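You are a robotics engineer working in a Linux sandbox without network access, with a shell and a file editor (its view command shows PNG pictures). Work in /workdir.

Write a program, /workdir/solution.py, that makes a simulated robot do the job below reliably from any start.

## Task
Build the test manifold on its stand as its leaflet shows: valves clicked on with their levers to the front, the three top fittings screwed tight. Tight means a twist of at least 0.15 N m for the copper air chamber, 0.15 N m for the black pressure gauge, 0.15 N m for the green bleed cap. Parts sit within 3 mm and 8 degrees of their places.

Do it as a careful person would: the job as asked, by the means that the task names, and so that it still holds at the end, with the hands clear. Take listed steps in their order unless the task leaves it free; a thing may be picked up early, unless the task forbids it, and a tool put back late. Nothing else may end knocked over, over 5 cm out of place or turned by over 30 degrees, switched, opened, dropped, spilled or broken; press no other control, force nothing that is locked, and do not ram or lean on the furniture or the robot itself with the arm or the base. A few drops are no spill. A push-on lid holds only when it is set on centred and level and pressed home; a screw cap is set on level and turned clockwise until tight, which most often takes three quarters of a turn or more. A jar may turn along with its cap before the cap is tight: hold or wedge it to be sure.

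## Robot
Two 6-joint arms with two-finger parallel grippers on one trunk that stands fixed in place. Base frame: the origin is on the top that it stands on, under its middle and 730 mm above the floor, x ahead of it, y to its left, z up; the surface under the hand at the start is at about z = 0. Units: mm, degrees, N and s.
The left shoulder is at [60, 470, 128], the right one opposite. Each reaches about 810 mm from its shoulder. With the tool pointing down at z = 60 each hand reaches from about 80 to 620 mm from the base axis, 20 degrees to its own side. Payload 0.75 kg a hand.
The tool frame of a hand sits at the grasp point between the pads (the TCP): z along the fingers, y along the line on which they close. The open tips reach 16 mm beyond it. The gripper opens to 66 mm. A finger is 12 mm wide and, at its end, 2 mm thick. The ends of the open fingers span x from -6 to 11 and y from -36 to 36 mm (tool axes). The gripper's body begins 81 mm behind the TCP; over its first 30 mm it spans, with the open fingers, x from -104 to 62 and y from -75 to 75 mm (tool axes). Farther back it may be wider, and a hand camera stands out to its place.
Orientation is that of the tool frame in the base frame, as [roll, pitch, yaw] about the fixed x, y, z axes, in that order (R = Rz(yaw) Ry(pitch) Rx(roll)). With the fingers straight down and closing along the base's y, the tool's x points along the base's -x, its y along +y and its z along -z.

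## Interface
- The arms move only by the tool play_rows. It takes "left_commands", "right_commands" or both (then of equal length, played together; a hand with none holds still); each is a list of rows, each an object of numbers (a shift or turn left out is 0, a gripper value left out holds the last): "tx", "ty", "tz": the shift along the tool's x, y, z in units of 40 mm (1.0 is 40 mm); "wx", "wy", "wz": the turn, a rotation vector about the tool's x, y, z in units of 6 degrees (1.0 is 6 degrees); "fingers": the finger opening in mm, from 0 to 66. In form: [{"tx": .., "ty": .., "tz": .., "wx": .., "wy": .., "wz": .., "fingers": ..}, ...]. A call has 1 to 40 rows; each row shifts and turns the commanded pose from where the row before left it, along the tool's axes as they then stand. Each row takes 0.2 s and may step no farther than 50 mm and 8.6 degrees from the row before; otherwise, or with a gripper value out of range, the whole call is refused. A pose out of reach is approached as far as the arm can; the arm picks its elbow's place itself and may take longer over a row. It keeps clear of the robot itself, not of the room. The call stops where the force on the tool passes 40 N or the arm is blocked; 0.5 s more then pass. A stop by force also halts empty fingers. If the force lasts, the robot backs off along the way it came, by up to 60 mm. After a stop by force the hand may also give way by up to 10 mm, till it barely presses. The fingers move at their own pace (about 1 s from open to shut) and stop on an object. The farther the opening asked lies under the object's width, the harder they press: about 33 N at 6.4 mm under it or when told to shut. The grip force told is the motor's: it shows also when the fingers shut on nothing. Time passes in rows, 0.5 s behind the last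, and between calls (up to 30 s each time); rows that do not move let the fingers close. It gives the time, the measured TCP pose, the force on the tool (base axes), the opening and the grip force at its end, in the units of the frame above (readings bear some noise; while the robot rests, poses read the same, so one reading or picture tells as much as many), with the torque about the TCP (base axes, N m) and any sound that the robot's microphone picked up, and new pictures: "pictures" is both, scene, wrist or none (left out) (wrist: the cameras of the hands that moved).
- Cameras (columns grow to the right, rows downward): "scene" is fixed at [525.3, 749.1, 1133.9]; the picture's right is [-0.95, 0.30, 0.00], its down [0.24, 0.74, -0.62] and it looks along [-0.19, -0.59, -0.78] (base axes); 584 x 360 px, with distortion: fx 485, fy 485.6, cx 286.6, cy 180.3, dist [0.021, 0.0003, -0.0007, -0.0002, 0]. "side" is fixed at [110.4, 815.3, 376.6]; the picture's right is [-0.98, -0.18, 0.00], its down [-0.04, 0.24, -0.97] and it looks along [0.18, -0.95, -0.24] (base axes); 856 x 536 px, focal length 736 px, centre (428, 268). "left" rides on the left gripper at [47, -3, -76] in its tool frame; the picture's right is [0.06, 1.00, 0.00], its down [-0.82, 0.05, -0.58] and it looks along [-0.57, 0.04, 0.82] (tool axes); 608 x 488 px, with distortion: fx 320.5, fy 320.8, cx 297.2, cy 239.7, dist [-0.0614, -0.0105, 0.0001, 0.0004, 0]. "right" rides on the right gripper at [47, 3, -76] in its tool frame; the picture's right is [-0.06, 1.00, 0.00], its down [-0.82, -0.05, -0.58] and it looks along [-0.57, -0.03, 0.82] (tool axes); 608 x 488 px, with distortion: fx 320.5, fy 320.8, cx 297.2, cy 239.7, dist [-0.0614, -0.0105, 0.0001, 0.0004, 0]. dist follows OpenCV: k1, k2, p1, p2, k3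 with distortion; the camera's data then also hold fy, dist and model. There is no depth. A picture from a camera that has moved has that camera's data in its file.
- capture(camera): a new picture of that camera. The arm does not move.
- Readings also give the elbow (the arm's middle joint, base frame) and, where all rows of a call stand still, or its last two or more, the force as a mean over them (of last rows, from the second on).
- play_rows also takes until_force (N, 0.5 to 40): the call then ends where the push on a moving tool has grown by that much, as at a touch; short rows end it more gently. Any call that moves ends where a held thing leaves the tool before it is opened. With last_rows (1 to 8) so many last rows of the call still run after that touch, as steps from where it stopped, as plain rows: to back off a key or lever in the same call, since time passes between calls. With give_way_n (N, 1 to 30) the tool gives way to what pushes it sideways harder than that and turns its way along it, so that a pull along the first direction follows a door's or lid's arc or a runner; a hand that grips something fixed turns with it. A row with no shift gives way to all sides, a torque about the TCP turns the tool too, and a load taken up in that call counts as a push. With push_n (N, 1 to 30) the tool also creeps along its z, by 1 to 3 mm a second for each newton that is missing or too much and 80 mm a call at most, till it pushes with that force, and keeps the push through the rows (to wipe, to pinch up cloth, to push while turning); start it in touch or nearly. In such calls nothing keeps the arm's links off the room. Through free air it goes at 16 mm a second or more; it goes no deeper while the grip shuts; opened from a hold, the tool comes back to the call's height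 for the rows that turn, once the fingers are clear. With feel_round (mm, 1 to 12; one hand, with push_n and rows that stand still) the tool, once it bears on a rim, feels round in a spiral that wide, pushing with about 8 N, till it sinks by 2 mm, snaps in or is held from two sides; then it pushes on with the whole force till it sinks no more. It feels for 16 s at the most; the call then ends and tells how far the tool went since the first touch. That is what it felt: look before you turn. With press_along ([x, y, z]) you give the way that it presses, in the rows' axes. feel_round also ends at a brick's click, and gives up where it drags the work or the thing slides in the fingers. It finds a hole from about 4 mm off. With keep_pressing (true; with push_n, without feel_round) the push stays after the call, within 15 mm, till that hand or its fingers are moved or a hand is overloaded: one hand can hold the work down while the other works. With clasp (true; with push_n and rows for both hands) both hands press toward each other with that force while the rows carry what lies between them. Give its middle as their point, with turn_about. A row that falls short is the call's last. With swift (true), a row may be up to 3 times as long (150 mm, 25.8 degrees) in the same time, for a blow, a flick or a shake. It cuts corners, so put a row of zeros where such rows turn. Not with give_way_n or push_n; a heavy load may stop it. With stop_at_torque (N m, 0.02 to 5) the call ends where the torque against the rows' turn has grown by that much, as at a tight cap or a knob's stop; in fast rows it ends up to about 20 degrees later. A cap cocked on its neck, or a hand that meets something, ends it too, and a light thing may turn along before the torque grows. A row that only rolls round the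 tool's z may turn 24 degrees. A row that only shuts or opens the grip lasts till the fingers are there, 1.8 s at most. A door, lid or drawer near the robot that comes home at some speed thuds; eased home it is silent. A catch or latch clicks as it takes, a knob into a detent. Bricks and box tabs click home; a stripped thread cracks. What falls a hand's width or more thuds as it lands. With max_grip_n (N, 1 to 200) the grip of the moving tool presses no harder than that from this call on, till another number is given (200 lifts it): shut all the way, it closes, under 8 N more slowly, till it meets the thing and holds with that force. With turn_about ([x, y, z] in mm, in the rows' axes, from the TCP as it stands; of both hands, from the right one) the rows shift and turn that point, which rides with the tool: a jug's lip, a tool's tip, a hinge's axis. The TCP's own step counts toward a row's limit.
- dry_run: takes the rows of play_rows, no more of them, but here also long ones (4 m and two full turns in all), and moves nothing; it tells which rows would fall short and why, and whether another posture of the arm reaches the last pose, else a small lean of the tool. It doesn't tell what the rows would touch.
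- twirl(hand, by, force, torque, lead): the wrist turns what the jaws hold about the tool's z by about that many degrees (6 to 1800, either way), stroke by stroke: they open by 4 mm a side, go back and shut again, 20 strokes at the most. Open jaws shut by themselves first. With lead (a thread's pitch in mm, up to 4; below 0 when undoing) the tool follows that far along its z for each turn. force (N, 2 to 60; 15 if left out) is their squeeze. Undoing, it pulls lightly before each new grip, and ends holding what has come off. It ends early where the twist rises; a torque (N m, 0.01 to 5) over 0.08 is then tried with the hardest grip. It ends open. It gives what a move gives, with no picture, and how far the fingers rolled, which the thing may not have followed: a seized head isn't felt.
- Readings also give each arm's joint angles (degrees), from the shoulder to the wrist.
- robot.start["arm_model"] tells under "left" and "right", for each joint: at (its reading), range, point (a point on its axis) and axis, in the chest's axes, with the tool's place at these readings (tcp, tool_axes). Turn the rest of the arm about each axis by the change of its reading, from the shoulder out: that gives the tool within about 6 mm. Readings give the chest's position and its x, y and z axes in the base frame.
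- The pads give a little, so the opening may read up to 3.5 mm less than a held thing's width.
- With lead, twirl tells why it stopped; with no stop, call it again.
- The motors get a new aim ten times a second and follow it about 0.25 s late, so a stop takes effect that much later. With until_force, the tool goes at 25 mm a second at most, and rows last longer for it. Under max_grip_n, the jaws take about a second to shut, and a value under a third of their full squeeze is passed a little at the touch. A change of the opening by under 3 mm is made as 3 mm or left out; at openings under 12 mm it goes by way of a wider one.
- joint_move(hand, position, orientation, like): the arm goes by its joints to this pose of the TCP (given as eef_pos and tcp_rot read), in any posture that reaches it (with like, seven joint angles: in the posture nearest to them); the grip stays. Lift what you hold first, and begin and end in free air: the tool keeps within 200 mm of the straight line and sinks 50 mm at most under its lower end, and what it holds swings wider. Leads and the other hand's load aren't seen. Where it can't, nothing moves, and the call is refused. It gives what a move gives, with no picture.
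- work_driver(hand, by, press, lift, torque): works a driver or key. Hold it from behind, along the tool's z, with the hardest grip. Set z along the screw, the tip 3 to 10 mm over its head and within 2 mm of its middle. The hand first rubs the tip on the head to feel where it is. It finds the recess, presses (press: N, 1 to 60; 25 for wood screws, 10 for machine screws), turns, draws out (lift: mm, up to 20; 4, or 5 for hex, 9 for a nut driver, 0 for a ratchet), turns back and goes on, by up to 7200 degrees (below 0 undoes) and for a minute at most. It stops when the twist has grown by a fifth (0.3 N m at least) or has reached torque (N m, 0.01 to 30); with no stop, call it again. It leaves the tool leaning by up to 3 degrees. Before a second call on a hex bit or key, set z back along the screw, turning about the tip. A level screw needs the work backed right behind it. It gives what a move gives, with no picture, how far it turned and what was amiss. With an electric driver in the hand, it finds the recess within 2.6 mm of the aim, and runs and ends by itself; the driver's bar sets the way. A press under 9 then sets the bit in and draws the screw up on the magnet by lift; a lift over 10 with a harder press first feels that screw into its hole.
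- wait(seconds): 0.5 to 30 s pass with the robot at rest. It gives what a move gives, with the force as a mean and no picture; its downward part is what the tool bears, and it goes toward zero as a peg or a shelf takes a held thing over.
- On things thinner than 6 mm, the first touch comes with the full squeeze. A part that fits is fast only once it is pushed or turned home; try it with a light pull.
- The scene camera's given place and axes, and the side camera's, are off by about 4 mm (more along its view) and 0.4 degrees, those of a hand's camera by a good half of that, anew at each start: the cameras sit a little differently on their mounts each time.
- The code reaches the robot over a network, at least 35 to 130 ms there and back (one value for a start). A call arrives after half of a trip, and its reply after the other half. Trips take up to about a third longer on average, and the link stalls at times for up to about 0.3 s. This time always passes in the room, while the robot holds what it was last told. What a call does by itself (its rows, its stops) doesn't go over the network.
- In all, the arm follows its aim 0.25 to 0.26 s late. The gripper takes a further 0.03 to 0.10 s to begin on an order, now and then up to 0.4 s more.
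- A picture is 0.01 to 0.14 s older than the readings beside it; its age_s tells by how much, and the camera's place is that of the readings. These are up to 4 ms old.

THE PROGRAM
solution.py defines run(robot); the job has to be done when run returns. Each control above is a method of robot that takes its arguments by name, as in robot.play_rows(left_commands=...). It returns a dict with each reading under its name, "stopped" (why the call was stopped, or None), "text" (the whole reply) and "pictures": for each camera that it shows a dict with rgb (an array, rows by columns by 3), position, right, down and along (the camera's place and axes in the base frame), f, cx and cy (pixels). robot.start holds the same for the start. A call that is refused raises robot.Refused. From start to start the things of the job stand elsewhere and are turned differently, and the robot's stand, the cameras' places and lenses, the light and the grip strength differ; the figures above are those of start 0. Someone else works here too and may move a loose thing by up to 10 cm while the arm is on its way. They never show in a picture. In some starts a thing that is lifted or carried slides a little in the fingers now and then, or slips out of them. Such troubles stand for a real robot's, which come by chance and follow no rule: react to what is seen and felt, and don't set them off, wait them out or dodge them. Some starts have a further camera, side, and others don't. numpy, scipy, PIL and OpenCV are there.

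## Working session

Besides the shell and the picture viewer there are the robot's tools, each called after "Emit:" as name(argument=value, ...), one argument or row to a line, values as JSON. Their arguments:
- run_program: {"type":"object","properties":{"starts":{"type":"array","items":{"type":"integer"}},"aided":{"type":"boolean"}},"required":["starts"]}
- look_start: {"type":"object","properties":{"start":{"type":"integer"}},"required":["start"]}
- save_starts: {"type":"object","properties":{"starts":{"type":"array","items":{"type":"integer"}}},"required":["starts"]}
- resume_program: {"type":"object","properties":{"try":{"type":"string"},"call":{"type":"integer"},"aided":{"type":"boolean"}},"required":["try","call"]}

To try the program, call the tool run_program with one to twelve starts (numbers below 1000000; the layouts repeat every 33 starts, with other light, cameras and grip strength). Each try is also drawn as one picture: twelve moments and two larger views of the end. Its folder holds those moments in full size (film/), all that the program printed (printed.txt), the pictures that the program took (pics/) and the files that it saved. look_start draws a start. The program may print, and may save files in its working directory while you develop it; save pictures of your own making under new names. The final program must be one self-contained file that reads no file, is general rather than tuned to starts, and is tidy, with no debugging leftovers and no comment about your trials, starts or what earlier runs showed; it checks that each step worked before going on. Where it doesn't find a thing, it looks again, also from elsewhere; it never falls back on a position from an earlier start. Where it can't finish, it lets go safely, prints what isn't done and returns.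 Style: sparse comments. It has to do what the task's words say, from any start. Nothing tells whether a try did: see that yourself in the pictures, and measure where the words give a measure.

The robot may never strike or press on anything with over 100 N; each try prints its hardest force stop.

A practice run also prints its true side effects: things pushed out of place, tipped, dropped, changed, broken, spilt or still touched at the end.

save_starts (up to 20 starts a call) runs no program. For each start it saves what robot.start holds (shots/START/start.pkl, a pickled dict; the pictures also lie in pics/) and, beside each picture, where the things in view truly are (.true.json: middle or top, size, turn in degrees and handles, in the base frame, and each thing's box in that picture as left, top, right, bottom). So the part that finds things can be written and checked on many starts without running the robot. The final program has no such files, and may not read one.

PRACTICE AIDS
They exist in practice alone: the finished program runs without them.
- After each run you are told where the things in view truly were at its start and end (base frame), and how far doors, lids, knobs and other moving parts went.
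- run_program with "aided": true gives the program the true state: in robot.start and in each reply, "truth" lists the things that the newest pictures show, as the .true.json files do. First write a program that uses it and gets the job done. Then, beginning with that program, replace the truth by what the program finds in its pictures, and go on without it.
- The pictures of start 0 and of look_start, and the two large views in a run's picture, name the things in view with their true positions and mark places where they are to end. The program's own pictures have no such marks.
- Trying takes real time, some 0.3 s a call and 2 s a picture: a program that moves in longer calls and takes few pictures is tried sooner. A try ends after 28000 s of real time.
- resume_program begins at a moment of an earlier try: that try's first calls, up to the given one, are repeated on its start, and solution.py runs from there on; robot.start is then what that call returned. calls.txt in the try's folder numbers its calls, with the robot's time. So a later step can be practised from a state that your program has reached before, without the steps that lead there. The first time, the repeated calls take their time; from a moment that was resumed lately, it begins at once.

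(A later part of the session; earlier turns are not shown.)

```bash
cd /workdir; ls; ls src dev; wc -l src/*.py; cat dev/sub.py; cat dev/e1.py
```

```text
__pycache__
dev
pics
runs
shots
solution.py
src
src_bak5
src_bak6
start0
v
dev:
a1.py
a2.py
a3.py
arm.pkl
armfit.py
armfit2.py
cal.pkl
cal2.pkl
calib.py
common.py
dimfit.py
dims.json
e1.py
err0.py
exp_act.py
exp_aim.py
exp_cal.py
exp_feel.py
exp_fing.py
exp_head.py
exp_ik.py
exp_screw.py
exp_screw2.py
exp_screw3.py
exp_seat.py
exp_slv.py
exp_stiff.py
exp_survey.py
exp_twist.py
fing.py
fing2.py
gt0.pkl
gt12.pkl
gt13.pkl
gt14.pkl
gt19.pkl
gt22.pkl
gt24.pkl
gt26.pkl
gt27.pkl
gt31.pkl
gt4.pkl
gt7.pkl
harness.py
kin0.py
l1.txt
l2.txt
lab0.npy
lab12.npy
lab13.npy
lab14.npy
lab19.npy
lab22.npy
lab24.npy
lab26.npy
lab27.npy
lab31.npy
lab4.npy
lab7.npy
label.py
last.sh
lib.py
mk.sh
mos.py
parts_dims.py
replay.py
sfm.py
sfm10.pkl
stiff.py
stiff2.py
sub.py
survey_design.py
t.py
t10.py
t11.py
t12.py
t13.py
t2.py
t3.py
t4.py
t5.py
t6.py
t7.py
t8.py
t9.py
train.py

src:
a_geom.py
b_shapes.py
c_paint.py
d_photo.py
e_arm.py
f_parts.py
g_fit.py
g_map.py
h_world.py
i_room.py
j_plan.py
k_hands.py
l_build.py
m_job.py
   162 src/a_geom.py
   167 src/b_shapes.py
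    67 src/c_paint.py
   140 src/d_photo.py
   165 src/e_arm.py
   161 src/f_parts.py
   135 src/g_fit.py
   100 src/g_map.py
   328 src/h_world.py
   102 src/i_room.py
   277 src/j_plan.py
   267 src/k_hands.py
   198 src/l_build.py
   266 src/m_job.py
  2535 total
def sub(f,a,b,n=1):
    s=open('/workdir/src/'+f).read()
    assert s.count(a)>=1,(f,a)
    assert n==0 or s.count(a)==n,(f,a,s.count(a))
    open('/workdir/src/'+f,'w').write(s.replace(a,b))
from sub import sub
# --- arm: partial anchoring
sub('e_arm',"""        self.lag, self.wear, self.mate = np.zeros(6), np.ones(6), None
""","""        self.lag, self.wear, self.doubt, self.mate = np.zeros(6), np.ones(6), 9.0, None
""")
sub('e_arm',"""        if self.stopped:
            self.anchor()

    def anchor(self):
        \"\"\"Takes the arm to hang freely from its aim.\"\"\"
        self.lag = np.zeros(6)
        self.aim = self.q + sag(self.side, self.q)
""","""        if self.stopped:
            self.aim, self.lag, self.doubt = self.q + sag(self.side, self.q), np.zeros(6), 2.0
""")
sub('e_arm',"""    def play(self, path, free=True, **options):""","""    def play(self, path, **options):""")
sub('e_arm',"""        reply = self.send(aims + [aims[-1]] * 2 + [aims[-1] - self.lag], **options)
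        self.lag = np.zeros(6)
        if free:
            self.wear = np.clip(self.wear + 0.12 * telling * np.clip(path[-1] - self.q, -0.4, 0.4), 0.5, 1.6)
            trace('rest', self.side, way, path[-1] - self.q)
            self.anchor()
        return reply
""","""        self.send(aims + [aims[-1]] * 2 + [aims[-1] - self.lag], **options)
        self.lag = np.zeros(6)
        if not self.stopped:
            self.wear = np.clip(self.wear + 0.12 * telling * np.clip(path[-1] - self.q, -0.4, 0.4), 0.5, 1.6)
            trace('rest', self.side, way, path[-1] - self.q)
            self.doubt += 0.12 + (norm(way) / 16) ** 2
            self.doubt /= 1 + self.doubt
            self.aim = self.aim + self.doubt * (self.q - path[-1])
""")
sub('e_arm',"""        self.send([self.q + sag(self.side, self.q)] * 3, step=8)
        self.anchor()
""","""        self.send([self.q + sag(self.side, self.q)] * 3, step=8)
        self.lag, self.doubt = np.zeros(6), self.doubt + 0.2
""")
# --- own base
sub('g_map',"Shape().rod(0, 40, 102, HIDDEN).rod(40, 135, 78, HIDDEN).done()","Shape().rod(0, 165, 103, HIDDEN).done()")
sub('i_room',"[45] * 14]","[45] * 13]")
sub('i_room',"LINK_MARKS[:5]","LINK_MARKS[:4]")
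# --- squeezed sleeve
sub('f_parts',"""def oval(a, b, z0, z1):
    return [(a * math.cos(t), b * math.sin(t), z) for t in np.radians(turns(20)) for z in (z0, z1)]


def make_kinds():
    held = Shape().block(oval(17, 15.5, -27, 27), DARK).block(oval(9.2, 8.4, -27.1, 27.1), HOLE)
""","""@functools.cache
def squeezed_sleeve(gap):
    \"\"\"A sleeve between fingers that stand so far apart.\"\"\"
    b = min(16.8, max(12.5, gap / 2 + 0.7))
    oval = np.array([((20.2 - b / 5) * math.cos(t), b * math.sin(t), z) for t in np.radians(turns(20)) for z in (-27.3, 27.3)])
    return Kind(Shape().block(oval, DARK).block(oval * (0.548, 0.548, 1.004), HOLE), [DARK], rests(27, 16))


def make_kinds():
""")
sub('f_parts',"""        'held sleeve': Kind(held, [DARK], rests(27, 16)),
""","")
sub('h_world',"""        self.held_kind = kinds.get('held ' + self.sort, self.free_kind)
""","")
sub('h_world',"return self.free_kind if self.holder is None else self.held_kind","return squeezed_sleeve(round(self.holder.gap)) if self.holder and self.sort == 'sleeve' else self.free_kind")
sub('h_world',"""    def put_on_stand(self, thing, pose, cov):
        ties = np.zeros((6, len(self.cov)))
        ties[:, self.stand.slot] = carry(np.eye(3), self.stand.pose[:3, 3], pose[:3, 3])
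""","""    def put_on(self, anchor, thing, pose, cov):
        ties = np.zeros((6, len(self.cov)))
        ties[:, anchor.slot] = carry(np.eye(3), anchor.pose[:3, 3], pose[:3, 3])
""")
# --- more lever grasps, penalties in place of barring
sub('j_plan',"ALONG_TUBE, OVER_LEVER = frame(ry(90), (0, 0, 2)), frame(None, (6.4, 0, 0))","ALONG_TUBE = frame(ry(90), (0, 0, 2))")
sub('j_plan',"""VALVE_GRIPS = [(np.eye(4), 13.3, [(25, 0), (-25, 0)]), (np.eye(4), 15.9, [(-2, 0)]), (OVER_LEVER, 22.3, [(0, 0.8)])]""",
"""VALVE_GRIPS = [(np.eye(4), 13.3, [(25, 0), (-25, 0)]), (np.eye(4), 15.9, [(-2, 0)]),
               (frame(None, 6.4 * EX), 22.3, [(0, 0.8)]), (frame(None, 7.7 * EX), 21.0, [(21, 0.9)])]""")
sub('j_plan',"axis is OVER_LEVER","axis[0, 3] > 0")
sub('j_plan',"goal, barred=(), more=()):","goal, failed=(), more=()):")
sub('j_plan',"self.goal, self.barred = world, thing, goal, barred","self.goal, self.failed = world, thing, goal, failed")
sub('j_plan',"""    def ways(self, arm, grasp):
        if grasp.key is None""","""    def price(self, arm, grasp):
        \"\"\"A grasp's own cost, raised where one like it has failed.\"\"\"
        return grasp.cost + sum(0.7 * max(0, 1 - sum(apart(grasp.pose, old.pose)) / 70)
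                                for who, thing, old in self.failed if who is arm and thing is self.thing)

    def ways(self, arm, grasp):
        if grasp.key is None""")
sub('j_plan',"costs = [(grasp.cost + self.floor(arm, grasp), grasp) for grasp in self.grasps]","costs = [(self.price(arm, grasp) + self.floor(arm, grasp), grasp) for grasp in self.grasps]")
sub('j_plan',"""            if floor < best[0] and grasp.cost + self.seat(arm, grasp)[0] < best[0]:
                best = (grasp.cost + self.seat(arm, grasp)[0], grasp)""","""            if floor < best[0] and self.price(arm, grasp) + self.seat(arm, grasp)[0] < best[0]:
                best = (self.price(arm, grasp) + self.seat(arm, grasp)[0], grasp)""")
sub('j_plan',"if (arm.mate, grasp.key) in self.barred or grasp.pose","if grasp.pose")
sub('j_plan',"cost = 1 + grasp.cost + 0.7 * (1","cost = 1 + self.price(arm.mate, grasp) + 0.7 * (1")
sub('j_plan',"q = None if (arm, grasp.key) in self.barred else arm.joints_for(T, 3)","q = arm.joints_for(T, 3)")
sub('j_plan',"cost = grasp.cost + (lean / 60)","cost = self.price(arm, grasp) + (lean / 60)")
sub('j_plan',"floors[arm] - grasp.cost)","floors[arm] - cost)")
sub('j_plan',"(grasp.width + SPARE, -0.5)):","(grasp.width + SPARE, -2.5)):")
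sub('j_plan',"+ 3 * (gap < 1.5), opening","+ (3 - gap / 2) * (gap < 1.5), opening")
sub('k_hands',"self.world, self.barred = world, set()","self.world, self.failed = world, []")
sub('k_hands',"""            self.barred.add((arm, grasp.key))
""","")
sub('k_hands',"""            self.barred.add((taker, grasp.key))
""","")
sub('k_hands',"Planner(self.world, goal, self.barred)","Planner(self.world, goal, self.failed)")
sub('k_hands',"""                self.barred.clear()
""","")
sub('k_hands',"""        T = thing.pose @ grasp.pose
        self.settle(arm, backed(T, 30), 2.0, 15)
        self.settle(arm, T, 1.2)
        self.take_hold(arm, thing, grasp)
""","""        T = thing.pose @ grasp.pose
        self.failed.append((arm, thing, grasp))
        self.settle(arm, backed(T, 30), 2.0, 15)
        self.settle(arm, T, 1.2)
        self.take_hold(arm, thing, grasp)
""")
sub('k_hands',"""        self.park(taker)
        self.go(giver""","""        self.failed.append((taker, thing, grasp))
        self.park(taker)
        self.go(giver""")
sub('k_hands',"""    def take_in_place(self, goal):
        \"\"\"Takes hold of a part that is in its seat but not yet home; gives its variant.\"\"\"
        thing = goal.thing
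        planner = Planner(self.world, goal)
""","""    def take_in_place(self, goal, by_lever):
        \"\"\"Takes hold of a part that is in its seat but not yet home; gives its variant.\"\"\"
        thing, planner = goal.thing, self.planner(goal)
        planner.grasps = [grasp for grasp in planner.grasps if grasp.flat == by_lever]
""")
sub('m_job',"self.hands.barred.clear()","self.hands.failed.clear()")
```

```bash
cd /workdir; cat src/e_arm.py src/l_build.py
```

```text
# ---------------------------------------------------------------- arms

FRICTION = vec(0.25, 0.17, 0.19, 0.06, 0.1, 0.27)
BINDING = vec(0, 0.085, 0.085, 0.05, 0.08, 0)
STIFFNESS = vec(1.25, 4.5, 4.5, 0.88, 1.15, 0.42)
DROOP = vec(0, 0.161, 0.133, 1.0, 0.25, 3.3)
ROW_KEYS = 'tx', 'ty', 'tz', 'wx', 'wy', 'wz'


class Trouble(Exception):
    """A step did not go as planned."""


class Cramped(Trouble):
    """No grasp does what is needed."""


def weight(side, q):
    """The torque with which each joint carries the arm."""
    T, axes, points = chain(side, q)
    links = ((0.8, (points[1] + points[2]) / 2, 2), (0.7, (points[2] + points[3]) / 2, 4),
             (0.8, apply(T, (-10, 0, -110)), 6))
    torque = np.zeros(6)
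    for mass, middle, joints in links:
        torque[:joints] += (np.cross(middle - points, 0.00981 * mass * EZ) * axes).sum(1)[:joints]
    return torque


def sag(side, q):
    return weight(side, q) * DROOP


class Arm:
    """One arm: its readings, its estimated errors and the aim that its motors have."""

    def __init__(self, robot, side):
        self.robot, self.side = robot, side
        self.offsets, self.base = np.zeros(6), np.zeros(3)
        self.mount, self.wobble = np.eye(4), np.zeros(6)
        self.read(robot.start)
        self.lag, self.wear, self.mate = np.zeros(6), np.ones(6), None
        self.stopped, self.sounds = None, ''
        self.aim = self.q + sag(side, self.q)

    def read(self, reply):
        side = self.side
        R = Rotation.from_euler('xyz', reply[side + '_tcp_rot'], degrees=True).as_matrix()
        told = np.delete(reply[side + '_joint angles'], 2) * SENSE[side]
        q = inverse(side, frame(R, reply[side + '_eef_pos']), told)
        self.q = told if q is None or np.abs(q - told).max() > 1 else q
        self.gap, self.grip = reply[side + '_finger_gap'], reply[side + '_finger_force']
        self.force = np.array(reply.get(side + '_mean force', reply[side + '_ft_force']), float)
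        self.torque = np.array(reply[side + '_ft_torque'], float)

    def pose_at(self, q):
        T = shifted(forward(self.side, q + self.offsets), self.base)
        return frame(rotv(self.wobble[3:]) @ T[:3, :3], T[:3, 3] + self.wobble[:3])

    @property
    def pose(self):
        return self.pose_at(self.q)

    def joints_for(self, T, spare=0):
        """The readings at which the tool truly has this pose, or None."""
        T = frame(rotv(-self.wobble[3:]) @ T[:3, :3], T[:3, 3] - self.wobble[:3] - self.base)
        q = inverse(self.side, T)
        return None if q is None or slack(q - self.offsets) < spare else q - self.offsets

    def line(self, A, B, spare=0):
        """Joint angles along the straight way between two poses, or None."""
        far, turn = apart(A, B)
        path = [self.joints_for(between(A, B, s), spare) for s in np.linspace(0, 1, 2 + int(far / 14 + turn / 8))]
        return None if any(q is None for q in path) or np.abs(np.diff(path, axis=0)).max() > 40 else path

    def friction(self, q):
        """How far each joint trails its aim."""
        return self.wear * (FRICTION + BINDING * np.abs(weight(self.side, q)))

    def strain(self, q, force, point, torque=(0, 0, 0)):
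        """How far the aim has to lie from q for the hand to press on a point with this force and torque."""
        _, axes, points = chain(self.side, q + self.offsets)
        moment = np.cross(point - self.base - points, force) / 1000 + torque
        return (moment * axes).sum(1) / STIFFNESS

    def rows_to(self, aims, step):
        rows, last = [], self.aim
        for aim in aims:
            n = 1
            while True:
                poses = [forward(self.side, last + (aim - last) * s) for s in np.linspace(0, 1, n + 1)]
                steps = [inv(a) @ b for a, b in zip(poses, poses[1:])]
                values = [np.r_[D[:3, 3] / 40, logr(D[:3, :3]) / 6] for D in steps]
                excess = max(max(norm(v[:3]) * 40 / step, norm(v[3:]) * 6 / 8.3) for v in values)
                excess = max(excess, np.abs(aim - last).max() / n / 12)
                if excess <= 1:
                    break
                n = max(n + 1, int(n * excess))
            rows += [dict(zip(ROW_KEYS, map(float, v))) for v in values]
            last = aim
        return rows

    def send(self, aims, step=45, fingers=None, picture=False, **options):
        """Plays the aims; sets .stopped if the robot did not go through with them."""
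        rows = self.rows_to(aims, step)
        if fingers is not None:
            rows[0]['fingers'] = float(np.clip(fingers, 0, 66))
        for k in range(0, len(rows), 40):
            shown = 'wrist' if picture and k + 40 >= len(rows) else 'none'
            reply = self.robot.play_rows(**{self.side + '_commands': rows[k:k + 40]}, pictures=shown, **options)
            self.take(reply)
            if self.stopped:
                return reply
        self.aim = aims[-1]
        return reply

    def take(self, reply):
        self.read(reply)
        self.mate.read(reply)
        self.stopped = reply['stopped'] or 'out of reach' in reply['text']
        self.sounds += ''.join(line for line in reply['text'].splitlines() if 'heard' in line)
        trace('reply', self.side, reply)
        if self.stopped:
            self.anchor()

    def anchor(self):
        """Takes the arm to hang freely from its aim."""
        self.lag = np.zeros(6)
        self.aim = self.q + sag(self.side, self.q)

    def aims_for(self, path):
        """Aims that make up for the arm's weight and friction along a path."""
        aims, last = [], self.q
        for q in path:
            self.lag = self.lag + (self.friction(q) * np.sign(q - last) - self.lag) * np.minimum(1, np.abs(q - last) / 0.12)
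            aims.append(q + sag(self.side, q) + self.lag)
            last = q
        return aims

    def play(self, path, free=True, **options):
        """Takes the joints through the path and then eases the aim, so that they don't creep on."""
        way, aims = path[-1] - self.q, self.aims_for(path)
        telling = np.sign(self.lag) * (np.abs(way) > 0.2) * (np.abs(way).max() < 8)
        reply = self.send(aims + [aims[-1]] * 2 + [aims[-1] - self.lag], **options)
        self.lag = np.zeros(6)
        if free:
            self.wear = np.clip(self.wear + 0.12 * telling * np.clip(path[-1] - self.q, -0.4, 0.4), 0.5, 1.6)
            trace('rest', self.side, way, path[-1] - self.q)
            self.anchor()
        return reply

    def fingers(self, opening, **options):
        return self.send([self.aim] * 2, fingers=opening, **options)

    def wait_for_fingers(self):
        for _ in range(6):
            before = self.gap
            self.send([self.aim] * 4)
            if abs(self.gap - before) < 0.7:
                break

    def ease(self):
        """Takes all push off the tool."""
        self.send([self.q + sag(self.side, self.q)] * 3, step=8)
        self.anchor()

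# ---------------------------------------------------------------- seating

PECKS = [(0, 0)] * 4 + [tuple(r * rz(a + 20 * r)[:2, 0]) for r, n in ((1.5, 5), (3.0, 9)) for a in turns(n)]
TIGHT, FREE_TWIST = 0.21, 0.07


class Seating:
    """A held part on its way down the line to its seat."""

    def __init__(self, hands, goal, variant):
        self.hands, self.world, self.goal, self.variant = hands, hands.world, goal, variant
        self.thing, self.arm = goal.thing, goal.thing.holder
        self.shift, self.trim, self.watched = np.zeros(3), np.zeros(6), False

    def part_at(self, rise):
        return shifted(self.goal.pose @ self.variant, self.shift + rise * EZ)

    def tool_at(self, rise):
        return self.part_at(rise) @ inv(self.thing.local)

    def joints_at(self, rise):
        q = self.arm.joints_for(self.tool_at(rise))
        if q is None:
            raise Trouble('out of reach')
        return q

    @property
    def rise(self):
        return self.thing.pose[2, 3] - self.goal.pose[2, 3]

    def foot(self):
        down = -self.variant[2, :3]
        return down * (self.thing.kind.shape.cloud @ down).max()

    def miss(self):
        """How far the part's lower end lies beside its line."""
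        return (apply(self.thing.pose, self.foot()) - apply(self.part_at(0), self.foot()))[:2]

    def look(self, slight=1.0):
        """Measures the part against what is built; True if the camera that shows it best finds it."""
        seen = []
        for arm in [self.arm.mate] * self.watched + [self.arm]:
            photo = self.hands.snap(arm)
            self.world.observe_built(photo)
            seen.append(self.hands.see_load(self.thing, photo, 0.1 if any(seen) else slight))
        return any(seen[:1] if self.thing.sort == 'sleeve' else seen)

    def watch(self):
        """Brings the other hand's camera to where it sees the part and its seat from the side."""
        arm, entry = self.arm, self.goal.entry
        way = [arm.q] + [arm.joints_for(T) for T in (self.tool_at(entry), self.tool_at(0), backed(self.tool_at(0), BACK))]
        solids = [solid for q in way if q is not None for solid in arm_solids(arm, q, self.thing.grasp.opening)]
        foot = apply(self.part_at(entry), self.foot())
        with contextlib.suppress(Trouble):
            self.hands.vantage(foot + 8 * EZ, [arm.pose[:3, :3] @ SIGHT], 200, 15, solids)
            self.watched = True

    def hover(self):
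        self.hands.park(self.arm.mate)
        height = self.goal.entry + HOVER
        self.hands.go(self.arm, self.joints_at(height + 12 * (self.arm.joints_for(self.tool_at(height + 12), 4) is not None)))

    def push(self, force, ahead):
        """Presses straight down from where the part now is, and keeps the hand over the seat."""
        arm = self.arm
        here, q = self.joints_at(self.rise), self.joints_at(self.rise - ahead)
        lag = arm.friction(q) * np.clip((q - here) / ahead / 0.03, -1, 1)
        aim = q + sag(arm.side, q) + lag + arm.strain(q, -force * EZ, self.part_at(self.rise)[:3, 3]) + self.trim
        arm.send([aim] * 3, step=5)
        self.hands.check(arm)
        self.trim += np.clip(0.5 * (self.joints_at(self.rise) - arm.q), -0.4, 0.4)
        trace('push', force, self.rise, self.miss(), self.thing.pose[:2, 2], arm.force)

    def peck(self):
        """Lowers the part lightly along its line; True if it has gone in."""
        entry, force = self.goal.entry, 0
        for _ in range(18):
            before = self.rise
            gentle = entry + 1 < before < entry + 5.5 and norm(self.miss()) > 1.0
            self.push(0 if gentle else force, 0.7 if gentle else float(np.clip(before - entry - 3.5, 2.5, 6)))
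            force += 1.5 * (before - self.rise < 0.8 and not gentle) - 0.75 * (before - self.rise > 2 and force > 0)
            if self.rise < entry - 3.5 or force > (3.5 if self.rise < entry + 4 else 6.5):
                break
        return self.rise < entry - 3.5

    def lift(self, height):
        self.arm.ease()
        self.hands.slide(self.arm, self.tool_at(self.goal.entry + height), 8)

    def enter(self):
        """Tries round the seat till the part is both felt and seen to go in."""
        goal = self.goal
        for k, offset in enumerate(PECKS):
            self.shift = np.r_[offset, 0]
            trace('peck', offset)
            if not self.watched and k == (0 if self.thing.sort == 'sleeve' else 2):
                self.watch()
            self.lift(HOVER if k % 2 == 0 else 7)
            if k % 2 == 0 and not self.look() and not self.look():
                raise Trouble(f'the {self.thing.name} is not seen in the hand')
            if self.peck():
                self.lower(0, goal.entry - 11)
                seen = self.look(1.5)
                trace('entered', self.rise, self.miss())
                if (seen or not self.watched) and self.rise < goal.entry - 3 and norm(self.miss()) < 6:
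                    return
        raise Trouble(f'the {self.thing.name} does not go in')

    def lower(self, most, depth=-4.0):
        """Feeds the part down its line, with more force only where it sticks."""
        force, stuck = 0, 0
        for _ in range(40):
            before = self.rise
            if before < depth or (self.goal.clicks and 'snap' in self.arm.sounds):
                break
            self.push(force, float(np.clip(before - max(depth, 0), 2.0, 12)))
            stuck = stuck + 1 if before - self.rise < 1.0 else 0
            if stuck and force >= most and (most > 10 or stuck > 1):
                break
            force = min(most, force + 4 * bool(stuck))

    def release(self):
        """Lets go, backs off and sees where the part has come to rest."""
        arm, thing = self.arm, self.thing
        arm.ease()
        if thing.holder is arm:
            self.world.put_down(thing, spread(1.5, 3))
        arm.fingers(thing.grasp.opening)
        self.hands.retreat(arm, -arm.pose[:3, 2], BACK)
        return self.hands.snap(arm)


class Screwing:
    """Turns a fitting that sits on its nipple clockwise, stroke by stroke, till it is tight."""

    def __init__(self, seating, push):
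        self.arm, self.goal, self.thing, self.push = seating.arm, seating.goal, seating.thing, push
        self.start, self.opening = seating.tool_at(seating.rise), self.thing.grasp.opening
        self.low, self.high = self.goal.sweep(Room(seating.world, self.arm, [self.thing]), self.start, self.opening, 5)
        self.sink = float(np.clip(seating.rise, 0, THREAD))
        self.at, self.done = 0.0, 0.0
        seating.world.put_down(self.thing, spread(1, 2))

    def turn(self, to, holding=True, **options):
        arm, angles = self.arm, np.linspace(self.at, to, 2 + int(abs(to - self.at) / 8))[1:]
        sunk = np.minimum(self.sink, (self.done + holding * (angles - self.at)) * LEAD / 360)
        path = [arm.joints_for(shifted(self.goal.turned(self.start, a), -z * EZ)) for a, z in zip(angles, sunk)]
        if any(q is None for q in path):
            raise Trouble('out of reach')
        force = -self.push * holding * EZ
        aims = [aim + arm.strain(q, force, self.thing.pose[:3, 3]) for aim, q in zip(arm.aims_for(path), path)]
        arm.send(aims + aims[-1:] * 2, **options)
        if arm.stopped:
            to = float(np.interp(0, sorted(q[5] - arm.q[5] for q in path), sorted(angles)))
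        self.at, self.done = to, self.done + holding * (to - self.at)
        trace('turn', holding, self.at, self.done, self.twist(), arm.torque, arm.force)

    def twist(self):
        axis = self.arm.pose[:3, 2]
        return float(self.arm.torque @ axis / axis[2] - FREE_TWIST / -axis[2])

    def regrip(self):
        arm = self.arm
        arm.fingers(self.opening)
        self.turn(self.low, False)
        if arm.stopped:
            raise Trouble(f'the {arm.side} arm was stopped: {arm.stopped}')
        arm.fingers(0)
        if abs(arm.gap - self.thing.gap) > 5:
            raise Trouble(f'the {self.thing.name} is not on its nipple')

    def tighten(self):
        """Goes on in small steps; True once the twist is enough, or stays high while the fingers slip."""
        twists = []
        if self.high - self.at < 36:
            self.regrip()
        while len(twists) < 9 and self.at + 4 <= self.high:
            self.turn(self.at + 4)
            twists.append(self.twist())
            if len(twists) > 1 and np.mean(twists[-2:]) > TIGHT:
                return True
            if len(twists) > 3 and np.mean(twists[-3:]) < 0.06:
                return False
        return np.mean(twists[-4:]) > 0.13

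    def run(self):
        if self.high - self.low < 36:
            raise Trouble(f'there is no room to turn the {self.thing.name}')
        for _ in range(90):
            if self.done > 5 * 360:
                break
            if self.high - self.at < 12:
                self.regrip()
            self.turn(self.high, stop_at_torque=0.1)
            if (self.arm.stopped or self.twist() > 0.1) and self.tighten():
                return True
        return False
```

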